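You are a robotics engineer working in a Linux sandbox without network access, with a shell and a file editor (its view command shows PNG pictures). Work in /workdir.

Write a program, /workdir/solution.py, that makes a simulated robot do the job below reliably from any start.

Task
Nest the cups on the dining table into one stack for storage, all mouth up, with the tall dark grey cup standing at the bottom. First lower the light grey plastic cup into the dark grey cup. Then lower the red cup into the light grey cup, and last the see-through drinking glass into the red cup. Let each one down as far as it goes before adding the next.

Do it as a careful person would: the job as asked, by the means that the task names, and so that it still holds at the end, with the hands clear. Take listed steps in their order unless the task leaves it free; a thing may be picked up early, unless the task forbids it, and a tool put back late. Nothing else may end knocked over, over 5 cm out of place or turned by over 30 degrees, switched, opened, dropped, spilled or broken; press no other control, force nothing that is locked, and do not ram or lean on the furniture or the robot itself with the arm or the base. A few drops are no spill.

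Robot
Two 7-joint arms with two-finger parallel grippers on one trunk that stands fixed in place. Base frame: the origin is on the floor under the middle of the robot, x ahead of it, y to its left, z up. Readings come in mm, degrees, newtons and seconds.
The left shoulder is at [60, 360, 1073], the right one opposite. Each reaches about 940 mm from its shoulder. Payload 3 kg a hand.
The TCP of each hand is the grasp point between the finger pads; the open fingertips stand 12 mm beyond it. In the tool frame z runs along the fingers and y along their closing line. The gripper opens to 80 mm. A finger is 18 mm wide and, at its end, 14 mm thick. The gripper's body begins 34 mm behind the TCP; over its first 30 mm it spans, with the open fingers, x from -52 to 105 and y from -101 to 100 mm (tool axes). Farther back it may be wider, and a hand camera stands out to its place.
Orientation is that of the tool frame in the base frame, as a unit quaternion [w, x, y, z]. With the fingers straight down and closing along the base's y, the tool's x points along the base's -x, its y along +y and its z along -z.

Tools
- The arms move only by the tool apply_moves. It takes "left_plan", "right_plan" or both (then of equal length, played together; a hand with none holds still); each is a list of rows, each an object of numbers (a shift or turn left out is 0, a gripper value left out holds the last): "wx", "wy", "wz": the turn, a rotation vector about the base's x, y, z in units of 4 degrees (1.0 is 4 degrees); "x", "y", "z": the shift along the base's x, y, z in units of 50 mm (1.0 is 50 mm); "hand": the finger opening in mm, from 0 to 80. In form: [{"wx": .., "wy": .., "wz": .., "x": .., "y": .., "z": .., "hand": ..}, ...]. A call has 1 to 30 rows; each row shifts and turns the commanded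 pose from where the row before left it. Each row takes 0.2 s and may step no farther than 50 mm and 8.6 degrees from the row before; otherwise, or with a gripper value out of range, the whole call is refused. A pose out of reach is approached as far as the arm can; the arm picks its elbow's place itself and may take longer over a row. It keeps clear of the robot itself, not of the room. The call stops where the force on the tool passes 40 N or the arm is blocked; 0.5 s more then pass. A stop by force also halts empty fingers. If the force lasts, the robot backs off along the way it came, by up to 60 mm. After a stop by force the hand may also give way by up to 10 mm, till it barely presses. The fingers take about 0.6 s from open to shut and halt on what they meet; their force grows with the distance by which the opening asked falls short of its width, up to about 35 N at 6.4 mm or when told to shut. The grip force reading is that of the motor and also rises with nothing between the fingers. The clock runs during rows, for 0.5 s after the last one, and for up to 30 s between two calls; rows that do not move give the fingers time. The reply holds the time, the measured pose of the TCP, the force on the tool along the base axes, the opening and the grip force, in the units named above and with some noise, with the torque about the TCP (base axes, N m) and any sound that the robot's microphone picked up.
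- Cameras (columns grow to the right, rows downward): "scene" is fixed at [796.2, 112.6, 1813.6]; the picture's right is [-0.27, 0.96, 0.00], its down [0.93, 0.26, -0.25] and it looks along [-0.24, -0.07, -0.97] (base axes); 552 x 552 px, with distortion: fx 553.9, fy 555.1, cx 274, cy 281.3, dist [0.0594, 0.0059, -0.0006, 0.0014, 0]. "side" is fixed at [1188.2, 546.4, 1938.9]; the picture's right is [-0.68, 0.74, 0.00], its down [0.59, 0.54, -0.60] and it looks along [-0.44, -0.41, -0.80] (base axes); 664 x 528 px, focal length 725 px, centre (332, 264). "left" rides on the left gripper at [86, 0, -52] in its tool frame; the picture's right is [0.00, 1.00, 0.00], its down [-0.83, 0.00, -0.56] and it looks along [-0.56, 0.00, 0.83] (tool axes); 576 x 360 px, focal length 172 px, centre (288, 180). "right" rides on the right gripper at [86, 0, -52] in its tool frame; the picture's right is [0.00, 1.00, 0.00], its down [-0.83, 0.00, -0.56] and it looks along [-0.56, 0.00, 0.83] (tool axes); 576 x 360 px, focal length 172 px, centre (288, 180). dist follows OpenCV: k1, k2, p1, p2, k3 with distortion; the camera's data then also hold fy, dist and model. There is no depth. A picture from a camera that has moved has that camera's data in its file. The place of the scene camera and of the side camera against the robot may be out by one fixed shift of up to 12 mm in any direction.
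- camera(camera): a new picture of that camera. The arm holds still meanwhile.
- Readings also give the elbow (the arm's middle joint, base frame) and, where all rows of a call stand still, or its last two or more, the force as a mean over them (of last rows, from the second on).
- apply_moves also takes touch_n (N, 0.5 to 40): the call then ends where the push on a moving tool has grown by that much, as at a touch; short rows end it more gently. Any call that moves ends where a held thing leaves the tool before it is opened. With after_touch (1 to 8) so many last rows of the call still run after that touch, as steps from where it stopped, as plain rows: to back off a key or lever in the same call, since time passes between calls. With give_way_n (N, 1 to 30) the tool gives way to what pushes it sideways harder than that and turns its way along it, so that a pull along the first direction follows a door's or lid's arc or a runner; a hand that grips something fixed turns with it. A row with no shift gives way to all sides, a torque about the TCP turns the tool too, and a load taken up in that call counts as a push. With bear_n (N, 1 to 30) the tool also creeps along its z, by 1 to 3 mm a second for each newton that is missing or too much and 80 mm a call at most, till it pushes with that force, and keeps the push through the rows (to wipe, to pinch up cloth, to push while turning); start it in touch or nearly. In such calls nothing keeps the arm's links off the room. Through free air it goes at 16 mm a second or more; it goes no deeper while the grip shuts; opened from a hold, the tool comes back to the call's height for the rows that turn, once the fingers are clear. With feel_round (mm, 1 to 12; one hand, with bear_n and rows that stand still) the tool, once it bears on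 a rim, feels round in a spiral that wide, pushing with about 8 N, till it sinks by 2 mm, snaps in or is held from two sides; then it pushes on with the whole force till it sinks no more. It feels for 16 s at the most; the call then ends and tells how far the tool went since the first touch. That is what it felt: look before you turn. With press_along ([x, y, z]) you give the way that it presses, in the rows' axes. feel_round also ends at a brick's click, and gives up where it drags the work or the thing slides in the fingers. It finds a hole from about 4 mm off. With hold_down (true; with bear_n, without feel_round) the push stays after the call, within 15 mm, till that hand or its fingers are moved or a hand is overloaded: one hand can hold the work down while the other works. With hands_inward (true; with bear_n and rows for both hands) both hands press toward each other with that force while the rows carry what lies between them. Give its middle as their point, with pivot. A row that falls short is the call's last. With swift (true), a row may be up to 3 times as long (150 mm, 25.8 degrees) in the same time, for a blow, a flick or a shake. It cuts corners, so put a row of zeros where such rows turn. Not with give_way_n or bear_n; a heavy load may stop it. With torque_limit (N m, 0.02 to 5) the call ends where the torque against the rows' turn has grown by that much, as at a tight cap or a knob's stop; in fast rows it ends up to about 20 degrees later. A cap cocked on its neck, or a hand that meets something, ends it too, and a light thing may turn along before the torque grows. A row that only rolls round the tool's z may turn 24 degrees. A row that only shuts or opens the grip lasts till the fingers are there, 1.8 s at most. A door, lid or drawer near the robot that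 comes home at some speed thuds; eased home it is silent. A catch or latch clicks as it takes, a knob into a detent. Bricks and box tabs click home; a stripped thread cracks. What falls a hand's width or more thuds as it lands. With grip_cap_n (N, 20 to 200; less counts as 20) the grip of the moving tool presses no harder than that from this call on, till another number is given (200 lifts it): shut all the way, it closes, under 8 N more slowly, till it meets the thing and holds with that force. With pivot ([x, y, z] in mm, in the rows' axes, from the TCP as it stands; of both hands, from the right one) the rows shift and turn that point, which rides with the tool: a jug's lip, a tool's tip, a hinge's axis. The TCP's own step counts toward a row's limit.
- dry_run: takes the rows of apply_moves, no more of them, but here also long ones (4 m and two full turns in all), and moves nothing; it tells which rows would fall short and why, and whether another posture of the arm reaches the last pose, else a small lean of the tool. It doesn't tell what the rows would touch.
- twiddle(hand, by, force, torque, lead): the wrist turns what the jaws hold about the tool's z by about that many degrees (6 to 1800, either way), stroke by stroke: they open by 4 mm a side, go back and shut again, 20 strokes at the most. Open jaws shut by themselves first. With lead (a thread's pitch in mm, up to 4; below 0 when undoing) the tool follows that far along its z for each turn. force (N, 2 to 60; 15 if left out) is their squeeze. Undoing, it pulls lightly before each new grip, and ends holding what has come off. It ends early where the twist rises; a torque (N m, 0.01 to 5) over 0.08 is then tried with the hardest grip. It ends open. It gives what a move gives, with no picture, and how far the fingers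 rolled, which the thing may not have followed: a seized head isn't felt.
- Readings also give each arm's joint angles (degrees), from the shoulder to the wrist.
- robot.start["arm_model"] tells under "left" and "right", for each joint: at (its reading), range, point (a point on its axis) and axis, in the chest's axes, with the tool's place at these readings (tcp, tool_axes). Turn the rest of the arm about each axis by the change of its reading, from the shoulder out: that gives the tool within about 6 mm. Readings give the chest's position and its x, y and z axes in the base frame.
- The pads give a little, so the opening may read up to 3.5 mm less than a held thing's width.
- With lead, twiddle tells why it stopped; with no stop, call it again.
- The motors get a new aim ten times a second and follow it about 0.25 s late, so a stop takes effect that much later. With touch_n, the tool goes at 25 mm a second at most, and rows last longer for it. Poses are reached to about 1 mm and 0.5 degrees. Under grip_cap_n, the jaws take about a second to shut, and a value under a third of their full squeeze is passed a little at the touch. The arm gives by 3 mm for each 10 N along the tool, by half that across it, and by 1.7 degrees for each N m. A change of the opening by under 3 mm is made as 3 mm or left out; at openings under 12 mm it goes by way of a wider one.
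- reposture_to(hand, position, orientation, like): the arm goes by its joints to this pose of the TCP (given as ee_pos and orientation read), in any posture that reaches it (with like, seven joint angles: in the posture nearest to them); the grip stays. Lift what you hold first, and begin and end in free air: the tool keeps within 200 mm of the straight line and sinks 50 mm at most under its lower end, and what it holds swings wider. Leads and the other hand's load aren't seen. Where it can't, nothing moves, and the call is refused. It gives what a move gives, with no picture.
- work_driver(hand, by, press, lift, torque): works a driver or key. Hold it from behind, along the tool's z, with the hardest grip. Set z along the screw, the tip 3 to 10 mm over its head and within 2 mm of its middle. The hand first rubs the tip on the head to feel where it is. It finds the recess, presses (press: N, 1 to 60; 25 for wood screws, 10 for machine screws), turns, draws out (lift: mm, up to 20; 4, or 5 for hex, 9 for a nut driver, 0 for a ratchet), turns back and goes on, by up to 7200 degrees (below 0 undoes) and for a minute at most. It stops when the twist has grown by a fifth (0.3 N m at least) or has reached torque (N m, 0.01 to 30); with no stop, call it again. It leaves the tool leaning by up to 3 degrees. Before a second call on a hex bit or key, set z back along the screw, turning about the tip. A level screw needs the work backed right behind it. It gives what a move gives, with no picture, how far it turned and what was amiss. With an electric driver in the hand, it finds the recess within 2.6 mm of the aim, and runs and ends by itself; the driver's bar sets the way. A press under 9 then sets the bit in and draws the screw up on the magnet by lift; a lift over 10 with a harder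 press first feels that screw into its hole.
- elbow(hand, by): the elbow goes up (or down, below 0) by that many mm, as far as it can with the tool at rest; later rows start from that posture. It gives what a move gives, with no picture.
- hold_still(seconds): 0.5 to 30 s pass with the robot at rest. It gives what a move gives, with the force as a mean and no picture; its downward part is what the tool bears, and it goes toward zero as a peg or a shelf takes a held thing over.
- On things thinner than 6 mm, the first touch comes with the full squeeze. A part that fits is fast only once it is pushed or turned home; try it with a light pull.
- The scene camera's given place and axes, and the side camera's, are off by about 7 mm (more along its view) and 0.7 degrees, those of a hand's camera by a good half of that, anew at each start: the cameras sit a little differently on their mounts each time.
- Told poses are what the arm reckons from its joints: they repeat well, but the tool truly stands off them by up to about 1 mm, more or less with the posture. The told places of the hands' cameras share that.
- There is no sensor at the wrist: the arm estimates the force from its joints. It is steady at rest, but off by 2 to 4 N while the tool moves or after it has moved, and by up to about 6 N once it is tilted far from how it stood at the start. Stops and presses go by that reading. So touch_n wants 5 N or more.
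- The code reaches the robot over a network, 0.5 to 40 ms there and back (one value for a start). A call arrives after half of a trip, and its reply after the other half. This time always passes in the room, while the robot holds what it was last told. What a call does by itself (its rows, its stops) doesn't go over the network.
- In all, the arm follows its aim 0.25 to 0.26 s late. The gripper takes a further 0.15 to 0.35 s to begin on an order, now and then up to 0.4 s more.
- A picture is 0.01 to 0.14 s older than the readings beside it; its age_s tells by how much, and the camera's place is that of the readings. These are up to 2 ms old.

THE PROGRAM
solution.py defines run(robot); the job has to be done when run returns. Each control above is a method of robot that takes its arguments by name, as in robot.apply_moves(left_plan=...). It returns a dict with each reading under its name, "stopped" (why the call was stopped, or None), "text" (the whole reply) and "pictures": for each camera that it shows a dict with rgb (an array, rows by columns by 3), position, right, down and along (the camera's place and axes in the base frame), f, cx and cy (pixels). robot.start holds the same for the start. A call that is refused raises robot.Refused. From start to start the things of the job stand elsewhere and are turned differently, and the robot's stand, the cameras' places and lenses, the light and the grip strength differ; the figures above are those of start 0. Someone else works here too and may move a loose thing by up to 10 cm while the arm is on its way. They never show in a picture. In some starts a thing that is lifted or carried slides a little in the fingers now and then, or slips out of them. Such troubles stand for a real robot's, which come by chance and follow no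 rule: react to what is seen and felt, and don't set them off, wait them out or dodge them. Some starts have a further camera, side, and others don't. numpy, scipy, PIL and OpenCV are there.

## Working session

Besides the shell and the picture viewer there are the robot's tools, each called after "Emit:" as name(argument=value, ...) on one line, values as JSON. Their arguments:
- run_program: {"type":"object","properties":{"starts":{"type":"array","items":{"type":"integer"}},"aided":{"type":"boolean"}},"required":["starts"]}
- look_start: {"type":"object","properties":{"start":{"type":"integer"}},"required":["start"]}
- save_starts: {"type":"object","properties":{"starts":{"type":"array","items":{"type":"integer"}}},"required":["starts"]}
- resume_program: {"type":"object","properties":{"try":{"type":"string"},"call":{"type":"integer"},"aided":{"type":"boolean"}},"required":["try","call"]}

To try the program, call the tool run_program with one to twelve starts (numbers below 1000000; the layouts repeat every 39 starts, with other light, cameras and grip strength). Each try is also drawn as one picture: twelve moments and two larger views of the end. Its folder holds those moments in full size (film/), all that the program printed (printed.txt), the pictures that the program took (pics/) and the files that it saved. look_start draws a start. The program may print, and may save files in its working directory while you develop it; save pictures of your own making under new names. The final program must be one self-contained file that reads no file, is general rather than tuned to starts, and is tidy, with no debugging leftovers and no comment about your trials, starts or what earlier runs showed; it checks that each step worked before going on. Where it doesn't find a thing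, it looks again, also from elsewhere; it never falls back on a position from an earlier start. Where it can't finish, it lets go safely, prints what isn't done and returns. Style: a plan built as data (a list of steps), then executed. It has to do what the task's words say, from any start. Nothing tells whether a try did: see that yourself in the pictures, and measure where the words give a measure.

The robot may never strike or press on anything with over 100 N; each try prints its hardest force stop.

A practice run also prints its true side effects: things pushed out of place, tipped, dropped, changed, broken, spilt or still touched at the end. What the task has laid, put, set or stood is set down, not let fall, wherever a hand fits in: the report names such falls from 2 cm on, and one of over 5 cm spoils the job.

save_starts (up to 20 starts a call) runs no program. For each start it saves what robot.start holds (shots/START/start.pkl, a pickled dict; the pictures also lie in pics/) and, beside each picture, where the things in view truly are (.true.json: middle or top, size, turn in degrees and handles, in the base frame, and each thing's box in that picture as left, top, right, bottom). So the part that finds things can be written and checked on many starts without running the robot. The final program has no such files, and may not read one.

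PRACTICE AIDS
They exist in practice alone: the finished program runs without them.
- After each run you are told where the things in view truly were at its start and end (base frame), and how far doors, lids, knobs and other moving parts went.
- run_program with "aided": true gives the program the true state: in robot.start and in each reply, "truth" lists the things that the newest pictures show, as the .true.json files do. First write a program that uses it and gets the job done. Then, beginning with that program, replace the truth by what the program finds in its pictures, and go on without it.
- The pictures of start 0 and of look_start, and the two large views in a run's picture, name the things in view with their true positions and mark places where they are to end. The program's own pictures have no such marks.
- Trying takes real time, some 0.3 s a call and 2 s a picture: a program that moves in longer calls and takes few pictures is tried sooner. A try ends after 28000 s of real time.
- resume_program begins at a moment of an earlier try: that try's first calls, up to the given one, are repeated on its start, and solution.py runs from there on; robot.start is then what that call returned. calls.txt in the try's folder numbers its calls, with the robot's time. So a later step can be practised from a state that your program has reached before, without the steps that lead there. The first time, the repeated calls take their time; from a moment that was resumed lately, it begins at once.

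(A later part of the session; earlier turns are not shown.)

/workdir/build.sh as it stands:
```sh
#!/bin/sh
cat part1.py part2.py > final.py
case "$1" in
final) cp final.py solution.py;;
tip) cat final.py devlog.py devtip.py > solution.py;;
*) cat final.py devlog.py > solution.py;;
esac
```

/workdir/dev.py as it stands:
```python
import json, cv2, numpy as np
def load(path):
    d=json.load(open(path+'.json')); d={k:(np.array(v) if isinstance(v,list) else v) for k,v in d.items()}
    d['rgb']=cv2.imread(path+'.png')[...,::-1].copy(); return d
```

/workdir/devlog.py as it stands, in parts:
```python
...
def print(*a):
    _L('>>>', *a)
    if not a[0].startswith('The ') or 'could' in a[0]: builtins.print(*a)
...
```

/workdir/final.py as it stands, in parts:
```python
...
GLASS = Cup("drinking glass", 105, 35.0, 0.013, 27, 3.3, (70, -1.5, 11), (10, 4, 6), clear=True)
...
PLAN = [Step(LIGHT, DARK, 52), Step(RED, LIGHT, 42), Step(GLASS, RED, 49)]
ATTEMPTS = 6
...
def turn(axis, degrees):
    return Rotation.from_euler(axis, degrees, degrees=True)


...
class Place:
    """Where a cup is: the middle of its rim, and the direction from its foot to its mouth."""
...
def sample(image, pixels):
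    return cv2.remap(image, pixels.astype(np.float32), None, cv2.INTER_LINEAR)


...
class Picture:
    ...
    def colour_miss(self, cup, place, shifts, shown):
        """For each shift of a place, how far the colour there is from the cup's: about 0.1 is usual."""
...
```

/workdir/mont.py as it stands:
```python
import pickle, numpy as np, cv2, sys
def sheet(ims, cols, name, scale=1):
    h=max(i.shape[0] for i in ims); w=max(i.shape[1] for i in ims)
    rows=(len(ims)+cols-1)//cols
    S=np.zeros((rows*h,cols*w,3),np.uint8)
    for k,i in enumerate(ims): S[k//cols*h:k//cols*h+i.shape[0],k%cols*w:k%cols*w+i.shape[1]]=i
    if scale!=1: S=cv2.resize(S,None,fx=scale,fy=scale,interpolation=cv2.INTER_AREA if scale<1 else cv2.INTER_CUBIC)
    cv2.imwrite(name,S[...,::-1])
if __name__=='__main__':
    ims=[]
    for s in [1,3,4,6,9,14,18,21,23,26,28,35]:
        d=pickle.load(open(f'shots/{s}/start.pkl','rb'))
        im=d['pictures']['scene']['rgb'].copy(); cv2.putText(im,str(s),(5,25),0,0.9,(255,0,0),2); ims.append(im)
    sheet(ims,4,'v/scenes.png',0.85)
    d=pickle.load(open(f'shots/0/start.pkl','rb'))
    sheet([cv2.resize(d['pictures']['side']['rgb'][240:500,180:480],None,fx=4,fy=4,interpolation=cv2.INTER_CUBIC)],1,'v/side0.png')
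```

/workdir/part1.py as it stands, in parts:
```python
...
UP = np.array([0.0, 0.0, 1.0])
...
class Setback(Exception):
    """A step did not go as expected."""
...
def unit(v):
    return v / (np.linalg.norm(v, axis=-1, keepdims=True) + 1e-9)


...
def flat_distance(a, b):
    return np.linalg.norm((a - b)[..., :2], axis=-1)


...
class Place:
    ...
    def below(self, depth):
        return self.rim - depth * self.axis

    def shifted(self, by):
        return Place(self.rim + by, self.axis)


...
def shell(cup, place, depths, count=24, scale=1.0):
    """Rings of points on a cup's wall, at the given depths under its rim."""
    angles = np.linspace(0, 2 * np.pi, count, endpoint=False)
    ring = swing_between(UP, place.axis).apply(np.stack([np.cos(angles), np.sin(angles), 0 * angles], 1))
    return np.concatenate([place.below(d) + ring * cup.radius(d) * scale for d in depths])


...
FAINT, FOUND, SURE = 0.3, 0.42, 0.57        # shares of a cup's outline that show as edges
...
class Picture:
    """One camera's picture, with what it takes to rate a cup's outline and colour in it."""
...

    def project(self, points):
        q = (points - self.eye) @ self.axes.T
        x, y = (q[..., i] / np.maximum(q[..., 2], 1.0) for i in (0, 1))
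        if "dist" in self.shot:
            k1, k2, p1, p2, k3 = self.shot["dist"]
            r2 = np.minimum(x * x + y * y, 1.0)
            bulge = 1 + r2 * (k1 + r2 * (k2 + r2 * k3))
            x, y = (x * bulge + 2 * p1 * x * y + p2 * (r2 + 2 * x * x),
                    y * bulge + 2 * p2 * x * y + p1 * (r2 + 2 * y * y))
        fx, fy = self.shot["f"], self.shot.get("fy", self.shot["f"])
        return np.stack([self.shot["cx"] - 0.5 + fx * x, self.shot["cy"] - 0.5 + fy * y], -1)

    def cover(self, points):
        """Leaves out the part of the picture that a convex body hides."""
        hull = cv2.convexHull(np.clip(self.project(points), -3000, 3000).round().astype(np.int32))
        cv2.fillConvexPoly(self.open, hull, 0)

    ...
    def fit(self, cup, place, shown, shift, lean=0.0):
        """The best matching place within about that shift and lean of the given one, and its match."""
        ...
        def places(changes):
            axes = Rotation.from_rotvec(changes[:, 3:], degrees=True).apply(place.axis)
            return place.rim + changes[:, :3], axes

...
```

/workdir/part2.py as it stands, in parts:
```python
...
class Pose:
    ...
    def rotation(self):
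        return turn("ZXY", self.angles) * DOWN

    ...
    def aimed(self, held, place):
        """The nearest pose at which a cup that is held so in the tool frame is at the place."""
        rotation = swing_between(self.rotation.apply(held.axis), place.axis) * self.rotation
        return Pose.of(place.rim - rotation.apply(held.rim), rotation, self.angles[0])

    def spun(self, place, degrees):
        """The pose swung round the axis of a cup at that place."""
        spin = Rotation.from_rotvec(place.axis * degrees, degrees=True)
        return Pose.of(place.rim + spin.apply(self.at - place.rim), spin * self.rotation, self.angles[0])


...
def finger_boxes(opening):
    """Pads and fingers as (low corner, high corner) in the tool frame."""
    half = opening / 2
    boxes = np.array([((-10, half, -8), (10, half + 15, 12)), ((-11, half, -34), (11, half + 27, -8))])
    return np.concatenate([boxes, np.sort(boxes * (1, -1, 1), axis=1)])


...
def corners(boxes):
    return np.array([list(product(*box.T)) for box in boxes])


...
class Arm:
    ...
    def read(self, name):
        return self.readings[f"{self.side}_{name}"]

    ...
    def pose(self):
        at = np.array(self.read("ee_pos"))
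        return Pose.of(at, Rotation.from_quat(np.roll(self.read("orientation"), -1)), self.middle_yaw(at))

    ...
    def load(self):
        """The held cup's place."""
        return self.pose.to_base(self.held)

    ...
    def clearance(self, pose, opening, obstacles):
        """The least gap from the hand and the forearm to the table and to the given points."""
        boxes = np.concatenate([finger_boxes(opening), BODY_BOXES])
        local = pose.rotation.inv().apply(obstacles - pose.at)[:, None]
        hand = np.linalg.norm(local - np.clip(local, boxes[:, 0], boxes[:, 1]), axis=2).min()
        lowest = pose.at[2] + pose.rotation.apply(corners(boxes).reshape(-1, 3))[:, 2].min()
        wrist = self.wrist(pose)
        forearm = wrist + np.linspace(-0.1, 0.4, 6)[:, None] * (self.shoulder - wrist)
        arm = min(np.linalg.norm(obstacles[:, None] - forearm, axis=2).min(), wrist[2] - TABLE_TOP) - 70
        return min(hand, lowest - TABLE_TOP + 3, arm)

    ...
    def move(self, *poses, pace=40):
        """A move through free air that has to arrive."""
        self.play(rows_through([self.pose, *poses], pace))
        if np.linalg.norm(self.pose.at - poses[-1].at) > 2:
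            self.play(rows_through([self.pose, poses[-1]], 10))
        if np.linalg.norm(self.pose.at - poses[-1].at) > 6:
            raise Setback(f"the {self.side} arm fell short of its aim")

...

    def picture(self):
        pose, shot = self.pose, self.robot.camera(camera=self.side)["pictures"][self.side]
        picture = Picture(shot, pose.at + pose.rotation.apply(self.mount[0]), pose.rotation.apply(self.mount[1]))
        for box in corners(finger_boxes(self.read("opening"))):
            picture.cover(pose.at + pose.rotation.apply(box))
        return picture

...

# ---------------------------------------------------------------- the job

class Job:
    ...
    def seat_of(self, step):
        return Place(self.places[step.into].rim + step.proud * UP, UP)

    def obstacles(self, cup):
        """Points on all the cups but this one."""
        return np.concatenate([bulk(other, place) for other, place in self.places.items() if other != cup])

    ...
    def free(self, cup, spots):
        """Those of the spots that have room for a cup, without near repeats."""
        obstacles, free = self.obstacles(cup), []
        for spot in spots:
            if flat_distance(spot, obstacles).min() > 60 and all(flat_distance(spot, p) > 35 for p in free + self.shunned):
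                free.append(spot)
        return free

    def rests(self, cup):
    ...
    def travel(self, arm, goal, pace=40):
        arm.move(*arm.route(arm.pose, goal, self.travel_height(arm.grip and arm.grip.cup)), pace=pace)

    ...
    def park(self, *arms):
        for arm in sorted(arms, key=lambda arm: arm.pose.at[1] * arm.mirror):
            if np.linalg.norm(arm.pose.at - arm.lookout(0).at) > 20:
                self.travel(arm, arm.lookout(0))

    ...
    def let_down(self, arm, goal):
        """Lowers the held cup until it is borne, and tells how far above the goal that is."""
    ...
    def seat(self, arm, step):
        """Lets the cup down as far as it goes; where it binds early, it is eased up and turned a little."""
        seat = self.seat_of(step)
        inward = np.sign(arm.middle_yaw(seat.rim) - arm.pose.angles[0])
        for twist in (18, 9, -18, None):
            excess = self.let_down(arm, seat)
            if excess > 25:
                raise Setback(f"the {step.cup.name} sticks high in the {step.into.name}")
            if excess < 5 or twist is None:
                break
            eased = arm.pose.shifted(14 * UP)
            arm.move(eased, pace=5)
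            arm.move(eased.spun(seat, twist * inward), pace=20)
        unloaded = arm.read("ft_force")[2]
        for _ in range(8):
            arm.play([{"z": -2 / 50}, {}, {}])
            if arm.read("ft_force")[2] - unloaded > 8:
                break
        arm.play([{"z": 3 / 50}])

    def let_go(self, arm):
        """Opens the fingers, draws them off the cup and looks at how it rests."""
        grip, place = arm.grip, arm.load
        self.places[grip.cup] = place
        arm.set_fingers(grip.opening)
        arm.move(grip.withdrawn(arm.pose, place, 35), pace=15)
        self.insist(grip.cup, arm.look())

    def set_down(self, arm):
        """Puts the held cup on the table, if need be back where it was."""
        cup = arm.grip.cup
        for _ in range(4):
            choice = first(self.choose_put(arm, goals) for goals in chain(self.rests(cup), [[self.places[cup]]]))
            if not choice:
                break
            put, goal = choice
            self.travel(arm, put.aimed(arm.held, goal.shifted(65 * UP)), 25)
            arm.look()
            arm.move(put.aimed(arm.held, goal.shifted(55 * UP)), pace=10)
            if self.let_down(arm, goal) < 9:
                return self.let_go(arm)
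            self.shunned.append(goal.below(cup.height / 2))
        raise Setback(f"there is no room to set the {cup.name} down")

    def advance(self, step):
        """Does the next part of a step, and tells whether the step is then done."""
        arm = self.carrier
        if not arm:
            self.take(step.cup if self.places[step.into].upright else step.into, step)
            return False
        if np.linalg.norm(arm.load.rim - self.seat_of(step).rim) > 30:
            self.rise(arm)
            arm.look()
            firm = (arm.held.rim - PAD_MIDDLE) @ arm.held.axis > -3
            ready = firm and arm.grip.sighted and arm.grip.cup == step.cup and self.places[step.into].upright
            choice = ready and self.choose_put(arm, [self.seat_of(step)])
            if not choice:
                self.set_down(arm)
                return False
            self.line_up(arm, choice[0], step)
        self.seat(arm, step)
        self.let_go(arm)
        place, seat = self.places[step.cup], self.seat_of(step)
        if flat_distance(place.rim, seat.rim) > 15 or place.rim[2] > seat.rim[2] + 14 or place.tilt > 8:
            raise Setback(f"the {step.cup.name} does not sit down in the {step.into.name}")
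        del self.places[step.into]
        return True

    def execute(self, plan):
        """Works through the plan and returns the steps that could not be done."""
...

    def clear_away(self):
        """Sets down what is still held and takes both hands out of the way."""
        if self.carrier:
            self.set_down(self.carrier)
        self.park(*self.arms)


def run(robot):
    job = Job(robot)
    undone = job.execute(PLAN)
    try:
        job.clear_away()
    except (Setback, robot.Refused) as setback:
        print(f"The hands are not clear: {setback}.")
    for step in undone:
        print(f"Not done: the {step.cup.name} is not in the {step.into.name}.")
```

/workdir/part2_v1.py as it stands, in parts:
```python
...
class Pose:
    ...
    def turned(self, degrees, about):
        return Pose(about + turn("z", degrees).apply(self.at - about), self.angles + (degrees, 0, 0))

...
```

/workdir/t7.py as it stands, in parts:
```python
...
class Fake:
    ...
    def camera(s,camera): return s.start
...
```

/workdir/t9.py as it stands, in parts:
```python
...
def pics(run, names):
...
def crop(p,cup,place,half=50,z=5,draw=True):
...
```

```bash
cd /workdir && cp part1.py part1_v2.py && cp part2.py part2_v2.py && python - <<'E'
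s=open('part2.py').read()
def rep(a,b):
    global s
    assert s.count(a)==1,(s.count(a),a)
    s=s.replace(a,b)
rep('''        forearm = wrist + np.linspace(-0.1, 0.4, 6)[:, None] * (self.shoulder - wrist)
''','''        housing = 85 * self.mirror * unit(np.cross(self.shoulder - wrist, pose.rotation.apply(UP)))
        forearm = wrist + np.linspace(-0.1, 0.4, 6)[:, None] * (self.shoulder - wrist)
        forearm = np.concatenate([forearm, forearm[1:4] + housing])
''')
a=s.index("    def picture(self):"); b=s.index("# ---------------------------------------------------------------- the job")
s=s[:a]+'''    def measure_load(self, picture, shown):
        """Fits the held cup in a picture in the tool frame. It can only slide down and swing between the pads."""
        last, down = self.held, -self.pose.rotation.inv().apply(UP)
        fits = [picture.fit(self.grip.cup, last.shifted(slide * down), shown, (2, 0.5, 3), (0.5, 2.5, 0.5))
                for slide in (0, 9, 18, 27)]
        fits = [(match - 0.003 * np.linalg.norm(place.rim - last.rim), place)
                for place, match in fits if match > FOUND and (place.rim - last.rim) @ down > -4]
        self.held = max(fits, key=itemgetter(0), default=(0, last))[1]

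    def look(self, shown=None):
        """Takes a picture; a held cup is measured anew in it and, unless it is clear, then left out of it."""
        picture = Picture(self.robot.camera(camera=self.side)["pictures"][self.side], *self.mount)
        for box in corners(finger_boxes(self.read("opening"))):
            picture.cover(box)
        if self.grip:
            cup = self.grip.cup
            self.measure_load(picture, shown or cup.height)
            if not cup.clear:
                picture.cover(shell(cup, self.held, (0, cup.height), scale=1.03))
        picture.move_to_base(self.pose)
        return picture


'''+s[b:]
rep('''        """Lets the cup down as far as it goes; where it binds early, it is eased up and turned a little."""''',
    '''        """Lets the cup down as far as it goes; where it binds early, it is eased up, righted and turned."""''')
rep('''            if excess > 25:
                raise Setback(f"the {step.cup.name} sticks high in the {step.into.name}")
''','')
rep('''            eased = arm.pose.shifted(14 * UP)
            arm.move(eased, pace=5)
            arm.move(eased.spun(seat, twist * inward), pace=20)
''','''            eased = seat.shifted(min(excess + 14, step.cup.height - step.proud - 6) * UP)
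            arm.move(arm.pose.aimed(arm.held, eased), pace=5)
            arm.move(arm.pose.spun(seat, twist * inward), pace=20)
''')
rep('''        if np.linalg.norm(arm.load.rim - self.seat_of(step).rim) > 30:
''','''        foot, mouth = arm.load.below(arm.grip.cup.height), self.places[step.into].rim
        if flat_distance(foot, mouth) > 20 or foot[2] > mouth[2]:
''')
rep('''        obstacles, free = self.obstacles(cup), []
        for spot in spots:
            if flat_distance(spot, obstacles).min() > 60 and all(flat_distance(spot, p) > 35 for p in free + self.shunned):
                free.append(spot)
''','''        obstacles, free = self.obstacles(cup), []
        for spot in spots:
            fresh = all(flat_distance(spot, other) > 35 for other in free + self.shunned)
            if fresh and flat_distance(spot, obstacles).min() > 60:
                free.append(spot)
''')
rep('''            put, goal = choice
            self.travel(arm, put.aimed(arm.held, goal.shifted(65 * UP)), 25)
            arm.look()
            arm.move(put.aimed(arm.held, goal.shifted(55 * UP)), pace=10)
            if self.let_down(arm, goal) < 9:
                return self.let_go(arm)
            self.shunned.append(goal.below(cup.height / 2))
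''','''            put, goal = choice
            self.shunned.append(goal.below(cup.height / 2))
            self.travel(arm, put.aimed(arm.held, goal.shifted(65 * UP)), 25)
            arm.look()
            arm.move(put.aimed(arm.held, goal.shifted(55 * UP)), pace=10)
            if self.let_down(arm, goal) < 9:
                self.shunned.pop()
                return self.let_go(arm)
''')
open('part2.py','w').write(s)
s=open('part1.py').read()
rep('''    def project(self, points):''','''    def move_to_base(self, pose):
        """Turns a picture in the tool frame into one in the base frame."""
        self.eye, self.axes = pose.at + pose.rotation.apply(self.eye), pose.rotation.apply(self.axes)

    def project(self, points):''')
open('part1.py','w').write(s)
E
./build.sh; sed -n 1,40p t7.py
```

```text
import pickle, sys, time
import numpy as np
from final import *
from ds import start_truth
class Fake:
    class Refused(Exception): pass
    def __init__(s,k): s.start=pickle.load(open(f'shots/{k}/start.pkl','rb'))
    def camera(s,camera): return s.start
    def dry_run(s,**k): s.rows=len(list(k.values())[0]); return {'text':'ok'}
if __name__=='__main__':
  for k in map(int,sys.argv[1:]):
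    r=Fake(k); j=Job(r); j.park=lambda *a:None
    t=time.process_time(); j.survey(PLAN); T=start_truth(k)
    print(k,[round(float(np.linalg.norm(j.places[c].rim-T[n])),1) for c,n in zip((DARK,LIGHT,RED,GLASS),'DLRG')],round(time.process_time()-t,1))
    for s in PLAN:
        t=time.process_time(); w=j.choose_grip(s.cup,[j.seat_of(s)],[g for g in grips(s.cup) if g.sighted])
        print('   ',w and (w[0].side,w[1].side,w[1].pitch,w[2].angles.round().tolist(),round(np.linalg.norm(w[0].wrist(w[2])-w[0].shoulder)),r.rows),round(time.process_time()-t,1))
        j.places[s.cup]=j.seat_of(s); del j.places[s.into]
```

```bash
cd /workdir && python - <<'E'
s=open('part2.py').read()
a=s.index("    def clear_away(self):")
s=s[:a]+'''    def clear_away(self):
        """Sets down what is still held and takes both hands out of the way; tells whether that worked."""
        for _ in range(ATTEMPTS):
            with suppress(Setback, self.robot.Refused):
                if self.carrier:
                    self.set_down(self.carrier)
                self.park(*self.arms)
                return True
        return False


def run(robot):
    job = Job(robot)
    undone = job.execute(PLAN)
    if not job.clear_away():
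        print("Not done: the hands are not clear.")
    for step in undone:
        print(f"Not done: the {step.cup.name} is not in the {step.into.name}.")
'''
open('part2.py','w').write(s)
E
./build.sh tip; export OMP_NUM_THREADS=1 OPENBLAS_NUM_THREADS=1; (python t12.py 0 > /tmp/c0 &) ; python t7.py 0 1 2
```

```text
0 [2.7, 5.5, 2.9, 4.8] 16.0
    ('left', 1, 10, [-61.0, -5.0, -10.0], 657, 9) 0.5
    ('left', -1, 0, [-79.0, 6.0, 0.0], 615, 10) 0.3
    ('right', 0, -20, [211.0, -0.0, 20.0], 663, 16) 0.2
1 [2.0, 0.8, 2.3, 0.4] 15.3
    ('right', 1, 0, [124.0, -5.0, 0.0], 631, 10) 0.5
    ('left', 1, 0, [-35.0, -6.0, -0.0], 645, 8) 0.3
    ('right', 0, -30, [211.0, 0.0, 30.0], 661, 16) 0.2
2 [2.4, 1.7, 2.3, 2.5] 14.1
    ('right', 1, 0, [151.0, -5.0, 0.0], 647, 11) 0.5
    ('left', 1, 0, [16.0, -6.0, 0.0], 648, 10) 0.3
    ('right', 0, -38, [193.0, -0.0, 38.0], 687, 18) 0.1
```

Emit:
run_program(starts=[117,119], aided=true)

```text
start 117: the program ran to its end; ended at 376 s after 158 calls; force stops 0; side effects: none; picture: runs/011_start117/film.png
truly, at the start (base frame, mm): plastic cup middle [714.0, 23.0, 814.0], turned -61.0 degrees; tall plastic cup middle [573.0, 78.0, 824.0], turned 160.0 degrees; plastic cup middle [803.0, 235.0, 805.0], turned -17.0 degrees; drinking glass middle [809.0, -50.0, 813.0], turned 107.0 degrees; bottle cap middle [450.0, 148.0, 767.0], turned 135.0 degrees
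truly, at the end (base frame, mm): plastic cup middle [575.0, 79.0, 884.0], turned -61.0 degrees; tall plastic cup middle [575.0, 79.0, 824.0], turned 160.0 degrees; plastic cup middle [575.0, 78.0, 936.0], turned -24.0 degrees; drinking glass middle [776.0, 49.0, 794.0], turned -138.0 degrees
truly, parts that move: keyboard delete key slides from 0 (shut) to 2 (open) mm: -0 at the start, -0 to -0 on the way, -0 at the end; keyboard zero key slides from 0 (shut) to 2 (open) mm: -0 at the start, -0 to -0 on the way, -0 at the end; keyboard nine key slides from 0 (shut) to 2 (open) mm: -0 at the start, -0 to -0 on the way, -0 at the end; keyboard p key slides from 0 (shut) to 2 (open) mm: -0 at the start, -0 to -0 on the way, -0 at the end; keyboard enter key slides from 0 (shut) to 2 (open) mm: -0 at the start, -0 to -0 on the way, -0 at the end; keyboard eight key slides from 0 (shut) to 2 (open) mm: -0 at the start, -0 to -0 on the way, -0 at the end; keyboard seven key slides from 0 (shut) to 2 (open) mm: -0 at the start, -0 to -0 on the way, -0 at the end; keyboard o key slides from 0 (shut) to 2 (open) mm: -0 at the start, -0 to -0 on the way, -0 at the end
tip drinking glass 144
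Setback: no arm can get hold of the drinking glass.
Setback: the drinking glass does not show where it was.
Setback: the drinking glass does not show where it was.
Setback: the drinking glass does not show where it was.
Setback: the drinking glass does not show where it was.
Setback: the drinking glass does not show where it was.
undone 1

start 119: the program ran to its end; ended at 409 s after 170 calls; force stops 0; side effects: none; picture: runs/011_start119/film.png
truly, at the start (base frame, mm): plastic cup middle [709.0, 79.0, 814.0], turned 53.0 degrees; tall plastic cup middle [592.0, 126.0, 824.0], turned 135.0 degrees; plastic cup middle [803.0, 216.0, 805.0], turned 123.0 degrees; drinking glass middle [899.0, -113.0, 813.0], turned 102.0 degrees; lid middle [770.0, 405.0, 816.0], turned 135.0 degrees; modelling clay tub middle [770.0, 405.0, 789.0], turned 135.0 degrees; charging cable middle [685.0, 434.0, 740.0]; bottle cap middle [485.0, 183.0, 767.0], turned 135.0 degrees
truly, at the end (base frame, mm): plastic cup middle [592.0, 127.0, 886.0], turned 22.0 degrees; tall plastic cup middle [592.0, 127.0, 824.0], turned 135.0 degrees; plastic cup middle [593.0, 127.0, 939.0], turned 57.0 degrees; drinking glass middle [853.0, -13.0, 794.0], turned 28.0 degrees
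truly, parts that move: keyboard delete key slides from 0 (shut) to 2 (open) mm: -0 at the start, -0 to -0 on the way, -0 at the end; keyboard zero key slides from 0 (shut) to 2 (open) mm: -0 at the start, -0 to -0 on the way, -0 at the end; keyboard nine key slides from 0 (shut) to 2 (open) mm: -0 at the start, -0 to -0 on the way, -0 at the end; keyboard enter key slides from 0 (shut) to 2 (open) mm: -0 at the start, -0 to -0 on the way, -0 at the end; keyboard p key slides from 0 (shut) to 2 (open) mm: -0 at the start, -0 to -0 on the way, -0 at the end; keyboard eight key slides from 0 (shut) to 2 (open) mm: -0 at the start, -0 to -0 on the way, -0 at the end; keyboard seven key slides from 0 (shut) to 2 (open) mm: -0 at the start, -0 to -0 on the way, -0 at the end; keyboard six key slides from 0 (shut) to 2 (open) mm: -0 at the start, -0 to -0 on the way, -0 at the end
tip drinking glass 109
Setback: the drinking glass does not show where it was.
Setback: the drinking glass does not show where it was.
Setback: the drinking glass does not show where it was.
Setback: the drinking glass does not show where it was.
Setback: the drinking glass does not show where it was.
Setback: the drinking glass does not show where it was.
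undone 1
```

```bash
cd /workdir && sed -n '/TIPPED/,$p' runs/011_start119/log.txt | grep -v -e 'dry .*every' -e 'park/travel' -e pictures_from | cut -c1-190 | head -50; echo; sed -n '/TIPPED/,$p' runs/011_start117/log.txt | grep -v -e 'dry .*every' -e 'park/travel' -e pictures_from -e 'look#.*s[ci]' | cut -c1-190 | head -56; cat /tmp/c0
```

```text
TIPPED
 98    look#26 left  L[592, 127, 940]t0 D[592, 127, 888]t0 R[593, 127, 984]t1 Gmid[853.0, -13.0, 794.0]t89
 99    look#27 right  L[592, 127, 940]t0 D[592, 127, 888]t0 R[593, 127, 984]t1 Gmid[853.0, -13.0, 794.0]t89
100    look#28 scene  L[592, 127, 940]t0 D[592, 127, 888]t0 R[593, 127, 984]t1 Gmid[853.0, -13.0, 794.0]t89
101    look#29 side  L[592, 127, 940]t0 D[592, 127, 888]t0 R[593, 127, 984]t1 Gmid[853.0, -13.0, 794.0]t89
           sight drinking glass 1 []
           sight drinking glass 1 [(0.2, 'P[950.0, 204.9, 1033.0]t0.0'), (0.15, 'P[991.4, 249.2, 1033.0]t0.0')]
           sight red cup 1 [(1.8, 'P[591.4, 129.4, 984.0]t0.0')]
           sight drinking glass 24 [(0.83, 'P[829.9, 36.0, 795.0]t89.3h114'), (0.7, 'P[872.5, -56.7, 795.0]t89.3h-63')]
         survey {'red ': 'P[591.4, 129.4, 984.0]t0.0', 'drin': 'P[829.9, 36.0, 795.0]t89.3h114'} 17.9s
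         choose None 0.2s
         choose None 0.5s
         choose None 0.6s
         choose None 0.6s
         choose right side0 pitch95 @[856.0, -30.0, 801.0][114.0, -22.0, -6.0] stretch 712 0.7s
104  185.5 r take/approach/travel/move [830.1, -49.9, 1064.5] [-2.3, 0.2, -0.7] 80.1  
105    look#30 right  L[592, 127, 940]t0 D[592, 127, 888]t0 R[593, 127, 984]t1 Gmid[853.0, -13.0, 794.0]t89
           sc [0.34, 0.43, 0.16]
         follow drinking glass 3.5 P[831.7, 33.0, 795.0]t89.3h115
           sc [0.19, 0.19, 0.2]
         follow red cup None P[591.4, 129.4, 984.0]t0.0
106  188.5 r take/approach/move [834.7, -53.4, 877.4] [-1.4, 0.1, -0.8] 80.1  
107    look#31 right  L[592, 127, 940]t0 D[592, 127, 888]t0 R[593, 127, 984]t1 Gmid[853.0, -13.0, 794.0]t89
           sc [0.4, 0.27, 0.22]
         follow drinking glass None P[831.7, 33.0, 795.0]t89.3h115
>>> Setback: the drinking glass does not show where it was.
111    look#32 left  L[592, 127, 940]t0 D[592, 127, 888]t0 R[593, 127, 984]t1 Gmid[853.0, -13.0, 794.0]t89
112    look#33 right  L[592, 127, 940]t0 D[592, 127, 888]t0 R[593, 127, 984]t1 Gmid[853.0, -13.0, 794.0]t89
113    look#34 scene  L[592, 127, 940]t0 D[592, 127, 888]t0 R[593, 127, 984]t1 Gmid[853.0, -13.0, 794.0]t89
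114    look#35 side  L[592, 127, 940]t0 D[592, 127, 888]t0 R[593, 127, 984]t1 Gmid[853.0, -13.0, 794.0]t89
           sight drinking glass 1 []
           sight drinking glass 1 [(0.15, 'P[736.9, 414.6, 1033.0]t0.0'), (0.14, 'P[581.9, 259.9, 1033.0]t0.0')]
           sight red cup 1 [(1.73, 'P[588.4, 126.1, 984.0]t0.0')]
           sight drinking glass 24 [(0.73, 'P[824.5, 37.2, 795.0]t89.3h115'), (0.54, 'P[864.5, -61.2, 795.0]t89.3h-71')]
         survey {'red ': 'P[588.4, 126.1, 984.0]t0.0', 'drin': 'P[824.5, 37.2, 795.0]t89.3h115'} 14.7s
         choose None 0.2s
         choose None 0.4s
         choose None 0.5s
         choose None 0.5s
         choose right side0 pitch95 @[852.0, -28.0, 801.0][115.0, -22.0, -6.0] stretch 709 0.6s
117  229.5 r take/approach/travel/move [827.9, -49.9, 1063.9] [-1.5, 0.4, -1.4] 80.1  
118    look#36 right  L[592, 127, 940]t0 D[592, 127, 888]t0 R[593, 127, 984]t1 Gmid[853.0, -13.0, 794.0]t89
           sc [0.47, 0.37, 0.22]
         follow drinking glass 7.4 P[831.0, 33.6, 795.0]t89.3h115
           sc [0.18, 0.13, 0.16]
         follow red cup None P[588.4, 126.1, 984.0]t0.0
119  232.2 r take/approach/move [832.0, -52.5, 877.6] [0.7, 0.0, -0.3] 80.1  
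120    look#37 right  L[592, 127, 940]t0 D[592, 127, 888]t0 R[593, 127, 984]t1 Gmid[853.0, -13.0, 794.0]t89
           sc [0.37, 0.23, 0.28]
         follow drinking glass None P[831.0, 33.6, 795.0]t89.3h115

TIPPED
 89    look#24 left  L[575, 79, 938]t0 D[575, 79, 888]t0 R[575, 78, 981]t1 Gmid[776.0, 49.0, 794.0]t89
 90    look#25 right  L[575, 79, 938]t0 D[575, 79, 888]t0 R[575, 78, 981]t1 Gmid[776.0, 49.0, 794.0]t89
           sight drinking glass 1 []
           sight drinking glass 1 [(0.24, 'P[948.2, 199.0, 1030.1]t0.0'), (0.13, 'P[1029.0, 451.6, 1030.1]t0.0')]
           sight red cup 1 [(1.7, 'P[573.9, 77.2, 981.1]t0.0')]
           sight drinking glass 24 [(1.08, 'P[736.5, 87.7, 795.0]t89.3h138'), (0.76, 'P[810.9, 11.6, 795.0]t89.3h-49')]
         survey {'red ': 'P[573.9, 77.2, 981.1]t0.0', 'drin': 'P[736.5, 87.7, 795.0]t89.3h138'} 16.7s
         choose None 0.3s
         choose None 0.5s
         choose None 0.5s
         choose None 0.5s
         choose None 0.6s
>>> Setback: no arm can get hold of the drinking glass.
 97    look#28 left  L[575, 79, 938]t0 D[575, 79, 888]t0 R[575, 78, 981]t1 Gmid[776.0, 49.0, 794.0]t89
 98    look#29 right  L[575, 79, 938]t0 D[575, 79, 888]t0 R[575, 78, 981]t1 Gmid[776.0, 49.0, 794.0]t89
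           sight drinking glass 1 []
           sight drinking glass 1 [(0.13, 'P[860.9, -316.9, 1030.1]t0.0')]
           sight red cup 1 [(1.8, 'P[576.0, 79.1, 981.1]t0.0')]
           sight drinking glass 24 [(1.09, 'P[744.4, 91.7, 795.0]t89.3h129'), (0.67, 'P[805.4, 3.6, 795.0]t89.3h-60')]
         survey {'red ': 'P[576.0, 79.1, 981.1]t0.0', 'drin': 'P[744.4, 91.7, 795.0]t89.3h129'} 16.1s
         choose None 0.3s
         choose None 0.6s
         choose None 0.6s
         choose right side0 pitch115 @[792.0, 29.0, 800.0][129.0, -24.0, -26.0] stretch 700 0.7s
103  210.2 r take/approach/travel/move [789.6, -19.3, 1062.2] [-1.5, -0.8, 1.0] 80.0  
104    look#32 right  L[575, 79, 938]t0 D[575, 79, 888]t0 R[575, 78, 981]t1 Gmid[776.0, 49.0, 794.0]t89
           sc [0.42, 0.28, 0.25]
         follow drinking glass None P[744.4, 91.7, 795.0]t89.3h129
>>> Setback: the drinking glass does not show where it was.
108    look#33 left  L[575, 79, 938]t0 D[575, 79, 888]t0 R[575, 78, 981]t1 Gmid[776.0, 49.0, 794.0]t89
109    look#34 right  L[575, 79, 938]t0 D[575, 79, 888]t0 R[575, 78, 981]t1 Gmid[776.0, 49.0, 794.0]t89
           sight drinking glass 1 []
           sight drinking glass 1 []
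           sight red cup 1 [(1.66, 'P[572.2, 78.2, 981.1]t0.0')]
           sight drinking glass 24 [(0.8, 'P[743.4, 82.2, 795.0]t89.3h132'), (0.47, 'P[812.8, 1.4, 795.0]t89.3h-46')]
         survey {'red ': 'P[572.2, 78.2, 981.1]t0.0', 'drin': 'P[743.4, 82.2, 795.0]t89.3h132'} 12.3s
         choose None 0.2s
         choose None 0.5s
         choose None 0.5s
         choose right side0 pitch115 @[793.0, 22.0, 800.0][131.0, -24.0, -26.0] stretch 706 0.6s
114  244.3 r take/approach/travel/move [794.9, -23.8, 1061.4] [0.1, -1.8, 1.2] 80.0  
115    look#37 right  L[575, 79, 938]t0 D[575, 79, 888]t0 R[575, 78, 981]t1 Gmid[776.0, 49.0, 794.0]t89
           sc [0.44, 0.32, 0.3]
         follow drinking glass 9.4 P[740.1, 91.0, 795.0]t89.3h132
           sc [0.67, 0.66, 0.42]
         follow red cup 8.9 P[566.8, 85.4, 981.1]t0.0
116  247.0 r take/approach/move [791.8, -17.2, 868.1] [-0.4, -2.6, 0.3] 80.0  
117    look#38 right  L[575, 79, 938]t0 D[575, 79, 888]t0 R[575, 78, 981]t1 Gmid[776.0, 49.0, 794.0]t89
           sc [0.39, 0.35, 0.27]
         follow drinking glass None P[740.1, 91.0, 795.0]t89.3h132
>>> Setback: the drinking glass does not show where it was.
122    look#39 left  L[575, 79, 938]t0 D[575, 79, 888]t0 R[575, 78, 981]t1 Gmid[776.0, 49.0, 794.0]t89
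123    look#40 right  L[575, 79, 938]t0 D[575, 79, 888]t0 R[575, 78, 981]t1 Gmid[776.0, 49.0, 794.0]t89
           sight drinking glass 1 []
           sight drinking glass 1 [(0.2, 'P[1085.9, -343.3, 1030.1]t0.0'), (0.12, 'P[860.6, -317.0, 1030.1]t0.0')]
0 drink far 60 851 7 [] 190
0 drink far 0 931 8 [] 277
2 drink far 75 921 9 [] 263
2 drink nobed 105 859 11 [95] 179
4 light crowd 330 748 7 [] 5
8 light crowd 330 844 11 [] 34
8 drink nobed 0 872 15 [-135, -115, 115] 293
12 light crowd 90 554 12 [] 13
16 drink far 45 925 13 [] 421
18 drink far 285 919 23 [] 527
18 drink far 105 867 26 [] 278
18 drink far 0 992 20 [] 486
22 drink far 75 895 15 [] 259
22 drink far 315 942 17 [] 366
22 drink nobed 135 781 15 [-95, -95, 95] 147
24 drink far 0 996 17 [] 562
24 drink far 15 980 20 [] 504
34 drink far 30 933 17 [] 422
34 drink far 345 999 17 [] 530
34 drink far 330 934 19 [] 527
34 drink far 30 951 17 [] 438
[(('drink', 'L'), 38), (('drink', 'L2'), 4), (('drink', 'S'), 20), (('drink', 'far'), 15), (('drink', 'nobed'), 3), (('light', 'L'), 20), (('light', 'L2'), 5), (('light', 'N'), 31), (('light', 'S'), 21), (('light', 'crowd'), 3)]
```

```bash
cd /workdir && export OMP_NUM_THREADS=1 OPENBLAS_NUM_THREADS=1 && ls runs/011_start119/pics | sed -n '55,80p' | tr '\n' ' '; cat > t16.py <<'E'
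from t9 import *
ims=[]
for run,looks,c,h in (('runs/011_start119',[30,31,36,37],(853,-13,795),115),('runs/011_start117',[32,37,38],(776,49,795),133)):
    files=[f for f in sorted(glob.glob(run+'/pics/*.png')) if '/000_' not in f]
    for p in pics(run,[int(files[k-1].split('/')[-1][:3]) for k in looks]):
        ax=turn('z',h).apply([1,0,0.012]); pl=Place(np.array(c)+52*ax,ax)
        pl,m=p.fit(GLASS,pl,105,(2,2,0),(0,0,4))
        px=p.project(shell(GLASS, pl, np.array([0, 0.35, 0.7]) * 105, 7, 0.7))[None]; lab=sample(p.lab,px)[0]
        print(p.name,round(m,2),pl.rim.round(),round(np.degrees(np.arctan2(pl.axis[1],pl.axis[0]))),p.colour_miss(GLASS,pl,np.zeros((1,3)),105).round(2),lab.mean(0).round(),lab.std(0).round())
        near=np.linalg.norm(p.eye-pl.rim)<220
        for d in (False,True): ims.append(crop(p,GLASS,pl,80 if near else 40,2 if near else 4,d))
sheet(ims,4,'v/s.png')
E
python t16.py
```

```text
098_right.json 098_right.png 100_right.json 100_right.png 118_left.json 118_left.png 119_right.json 119_right.png 120_scene.json 120_scene.png 121_side.json 121_side.png 126_right.json 126_right.png 128_right.json 128_right.png 133_left.json 133_left.png 134_right.json 134_right.png 135_scene.json 135_scene.png 136_side.json 136_side.png 141_right.json 141_right.png 126_right 0.52 [832.  33. 796.] 115 [0.09] [82. -3.  8.] [5. 1. 2.]
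128_right 0.46 [831.  33. 796.] 115 [0.06] [78. -3.  9.] [5. 1. 2.]
141_right 0.52 [831.  33. 796.] 115 [0.05] [77. -3.  8.] [4. 1. 2.]
143_right 0.47 [832.  34. 796.] 115 [0.11] [83. -4.  9.] [5. 2. 2.]
127_right 0.5 [740.  90. 796.] 132 [0.08] [78. -4.  4.] [4. 1. 2.]
140_right 0.5 [741.  90. 796.] 132 [0.05] [71. -3.  4.] [4. 1. 2.]
142_right 0.41 [742.  88. 796.] 132 [0.02] [66. -3.  7.] [7. 1. 2.]
```

View /workdir/v/s.png

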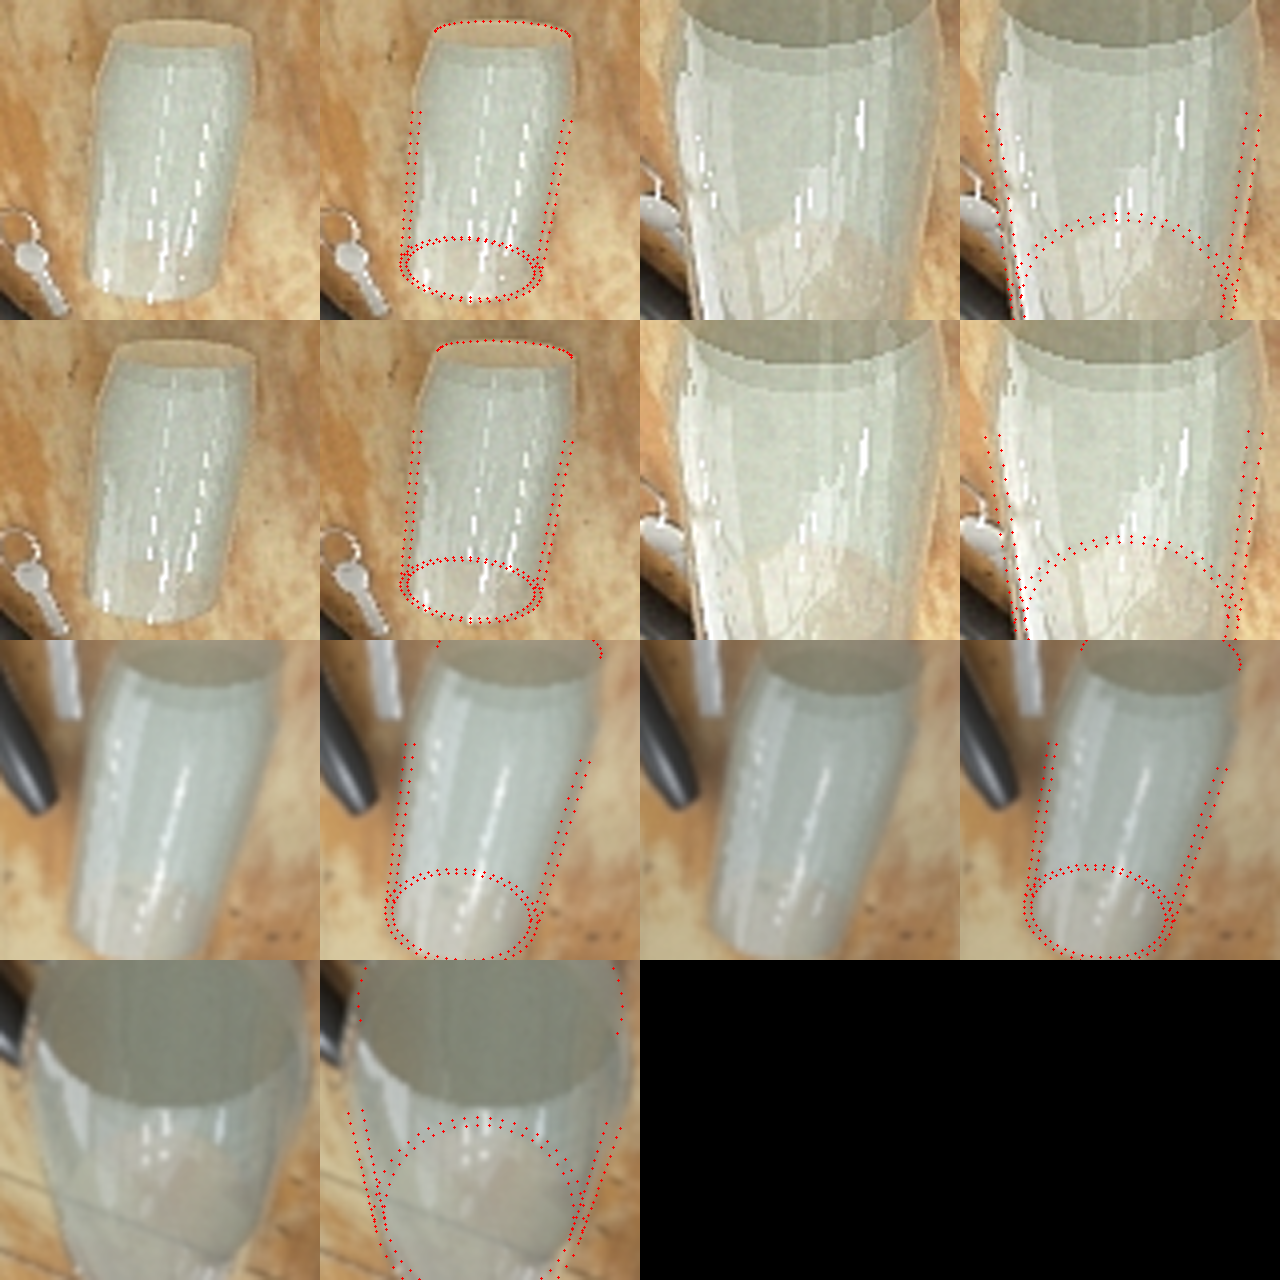

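```bash
cd /workdir && export OMP_NUM_THREADS=1 OPENBLAS_NUM_THREADS=1 && cat ds.py | head -50; cat > t17.py <<'E'
from t9 import *
P=[]
for run,looks,c,h in (('runs/011_start119',[30,31,36,37],(853,-13,795),115),('runs/011_start117',[32,37,38],(776,49,795),133),('runs/010_start119',[29,30,31],(848,-17,795),116)):
    files=[f for f in sorted(glob.glob(run+'/pics/*.png')) if '/000_' not in f]
    for p in pics(run,[int(files[k-1].split('/')[-1][:3]) for k in looks]):
        ax=turn('z',h).apply([1,0,0.012]); pl=Place(np.array(c)+52*ax,ax)
        pl,m=p.fit(GLASS,pl,105,(2,2,0),(0,0,4)); P.append((p,pl))
def ringscore(p,pl,r,d,part):
    s=p.eye-pl.rim; front=unit(s-(s@pl.axis)*pl.axis); side=np.cross(pl.axis,front)
    a=np.linspace(-1.2,1.2,30)[:,None]+(0 if part=='near' else np.pi)
    out=np.cos(a)*front+np.sin(a)*side; pts=pl.below(d)+r*out
    px=p.project(pts); st=unit(p.project(pts+0.1*np.cross(pl.axis,out))-px); u,v=st.T
    e=sample(p.edges[0],px[None])[0]; return (e[:,0]*(u*u-v*v)+e[:,1]*2*u*v).mean()
np.set_printoptions(linewidth=200)
for part in('near','far'):
    print(part,list(range(22,36)))
    for d in range(86,109,1): print(d,np.array([int(100*np.mean([ringscore(p,pl,r,d,part) for p,pl in P])) for r in range(22,36)]))
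def flank(p,pl,r,d,slope):
    s=p.eye-pl.rim; above=s@pl.axis; reach=np.linalg.norm(s-above*pl.axis); front=unit(s-above*pl.axis); side=np.cross(pl.axis,front)
    g=np.arccos(np.clip((r+slope*(above+d))/reach,-1,1)); o=[]
    for a in (g,-g):
        out=np.cos(a)*front+np.sin(a)*side; pt=pl.below(d)+r*out; px=p.project(pt); u,v=unit(p.project(pt+0.1*(pl.axis+slope*out))-px)
        e=sample(p.edges[0],px[None,None])[0,0]; o.append(e[0]*(u*u-v*v)+e[1]*2*u*v)
    return np.mean(o)
print('flank',list(range(24,37)))
for d in range(10,106,5): print(d,np.array([int(100*np.mean([flank(p,pl,r,d,0.013 if d<74 else 0.22) for p,pl in P])) for r in range(24,37)]))
E
python t17.py
```

```text
import re,glob,pickle,json,numpy as np
from dev import load
def run_pics(d):
    """pictures of an exploratory run with truth and tool state"""
    files=[f[:-4] for f in sorted(glob.glob(d+'/pics/*.png')) if '/000_' not in f]
    out=[]; last=None; i=0
    for l in open(d+'/log.txt'):
        w=l.split()
        if len(w)>3 and w[1] in('l','r'):
            f=re.findall(r'\[[^\]]*\]',l); last=dict(tag=w[2],tcp=np.array(eval(f[0])),op=float(l.split(']')[2].split()[0]))
        if w and w[0]=='look':
            cur={m[0]:(np.array(eval(m[1]),float),int(m[2])) for m in re.findall(r'([LDRG])(\[[^\]]*\])t(\d+)',l)}
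            assert files[i].endswith(w[1]); out.append(dict(last,file=files[i],cam=w[1],truth=cur)); i+=1
    return out
def start_truth(s):
    T={}
    for f in glob.glob(f'shots/{s}/pics/*.true.json'):
        for t in json.load(open(f))['things']:
            if 'size' in t and ('cup' in t['name'] or 'glass' in t['name']):
                T[{128:'D',108:'L',90:'R',105:'G'}[round(t['size'][2])]]=np.array(t['centre'][:2]+[t['foot_top_z'][1]])
    return T
near [22, 23, 24, 25, 26, 27, 28, 29, 30, 31, 32, 33, 34, 35]
86 [-2 -2 -3 -3 -4 -4 -5 -5 -3 -4 -3  0  1  0]
87 [-1 -3 -3 -3 -4 -5 -5 -5 -3 -4 -2  1  2  0]
88 [ 0 -2 -4 -2 -3 -4 -4 -4 -4 -4  0  3  2 -2]
89 [ 0 -2 -3 -3 -3 -3 -3 -3 -3 -3  0  2  0 -4]
90 [ 0 -1 -2 -3 -3 -2 -2 -3 -3 -1  0  1 -1 -5]
91 [ 0 -1 -2 -3 -3 -2 -1 -2 -2  0  0  0 -3 -6]
92 [ 1  0 -2 -3 -3 -2  0  0  0  0  0 -2 -4 -6]
93 [ 7  2  0 -2 -2  0  0  1  0  0  0 -3 -5 -6]
94 [13 10  4  0  0  2  2  0  0  0  0 -3 -6 -6]
95 [15 16 15  9  5  5  2  0  0  0  0 -4 -6 -5]
96 [14 17 22 23 17  7  2  0  0  0 -2 -5 -5 -4]
97 [12 18 23 27 23 13  7  4  2  1 -2 -4 -3 -2]
98 [11 16 21 21 16 13 12 10  6  3  0  0  0 -1]
99 [16 14 14 12  8  6  8 12 12  8  4  4  2 -1]
100 [25 18 11  8  6  3  3  7 11 13 12  8  1 -3]
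101 [27 24 18 13 10  6  3  6  9 13 14  9  2 -1]
102 [27 24 24 25 24 16  9 10 13 13  9  5  3  1]
103 [30 29 28 32 37 37 29 22 19 12  6  2  1  1]
104 [24 27 31 34 41 53 56 44 27 13  5  3  2  1]
105 [15 19 25 33 42 54 63 56 39 23 11  6  4  3]
106 [10 12 17 26 36 47 53 46 37 32 22 13  7  6]
107 [ 9 12 16 22 28 30 31 30 26 24 24 22 17 10]
108 [12 15 18 21 21 16 13 14 14 14 15 17 18 16]
far [22, 23, 24, 25, 26, 27, 28, 29, 30, 31, 32, 33, 34, 35]
86 [5 5 5 4 4 3 3 3 3 2 1 0 0 0]
87 [4 3 3 3 3 3 3 3 3 2 2 1 0 0]
88 [ 2  2  2  2  2  2  2  2  2  2  2  2  0 -1]
89 [ 0  0  1  1  0  1  1  1  1  1  1  1  0 -1]
90 [0 0 0 0 0 0 0 0 1 1 0 0 0 0]
91 [0 0 0 0 0 0 0 1 1 0 0 0 1 2]
92 [-1  0  1  1  2  2  3  3  2  2  4  5  6  5]
93 [0 1 3 4 4 6 7 7 8 9 9 8 7 5]
94 [ 7  6  7  7  9 11 12 13 13 12 10  7  5  4]
95 [14 13 12 13 16 18 17 15 12  9  6  4  3  3]
96 [17 19 22 23 22 19 14 10  7  5  3  2  2  2]
97 [20 25 28 26 19 12  8  6  4  3  3  3  2  1]
98 [24 24 20 16 12  9  7  5  4  4  4  4  3  2]
99 [18 13  9  7  7  7  7  6  6  6  6  5  4  3]
100 [7 4 3 2 3 4 5 7 9 9 9 8 6 6]
101 [ 2  1  0  0  1  2  4  8 11 13 14 13 12 11]
102 [ 0  0  0  1  2  3  6 11 16 19 21 21 19 17]
103 [ 0  0  0  2  4  9 17 25 30 32 30 27 23 19]
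104 [ 0  2  6 11 20 31 41 45 43 36 29 23 19 16]
105 [13 18 26 36 46 53 52 44 34 24 18 14 11  8]
106 [32 39 46 51 52 46 35 24 16 11  7  4  1  0]
107 [45 47 46 41 32 21 11  5  1  0  0 -2 -4 -5]
108 [36 31 24 17  9  3  0 -2 -2 -2 -2 -4 -6 -7]
flank [24, 25, 26, 27, 28, 29, 30, 31, 32, 33, 34, 35, 36]
10 [12 19 25 28 30 36 44 54 61 63 69 66 44]
15 [ 9 13 22 30 35 41 44 56 62 65 69 65 35]
20 [15 20 21 32 37 42 50 59 64 67 68 64 42]
25 [21 26 30 36 38 43 47 56 66 67 66 56 33]
30 [21 26 33 38 39 43 46 57 60 63 62 50 31]
35 [25 27 30 38 41 43 50 59 61 58 58 52 30]
40 [25 27 31 35 43 41 43 56 60 61 64 56 31]
45 [19 26 28 35 41 41 42 53 59 62 64 52 28]
50 [20 22 27 36 38 42 49 52 58 66 69 55 32]
55 [17 30 33 34 38 42 50 61 63 66 66 51 29]
60 [20 32 31 32 35 38 48 59 64 67 65 47 35]
65 [27 37 36 33 33 37 50 59 64 67 69 52 34]
70 [29 36 40 37 33 36 49 58 62 68 70 51 29]
75 [13 19 26 29 32 38 44 51 51 54 57 48 29]
80 [22 26 26 26 31 46 52 49 53 58 57 38 19]
85 [26 30 36 42 38 40 47 46 53 65 60 32 16]
90 [26 33 37 38 38 47 49 57 72 66 33 16 15]
95 [11 17 28 39 46 53 69 80 60 33 21 12  4]
100 [ 7 13 19 36 56 70 73 50 25 20 18 13 15]
105 [11 20 37 63 70 54 29 15  8 10  9  3 -4]
```

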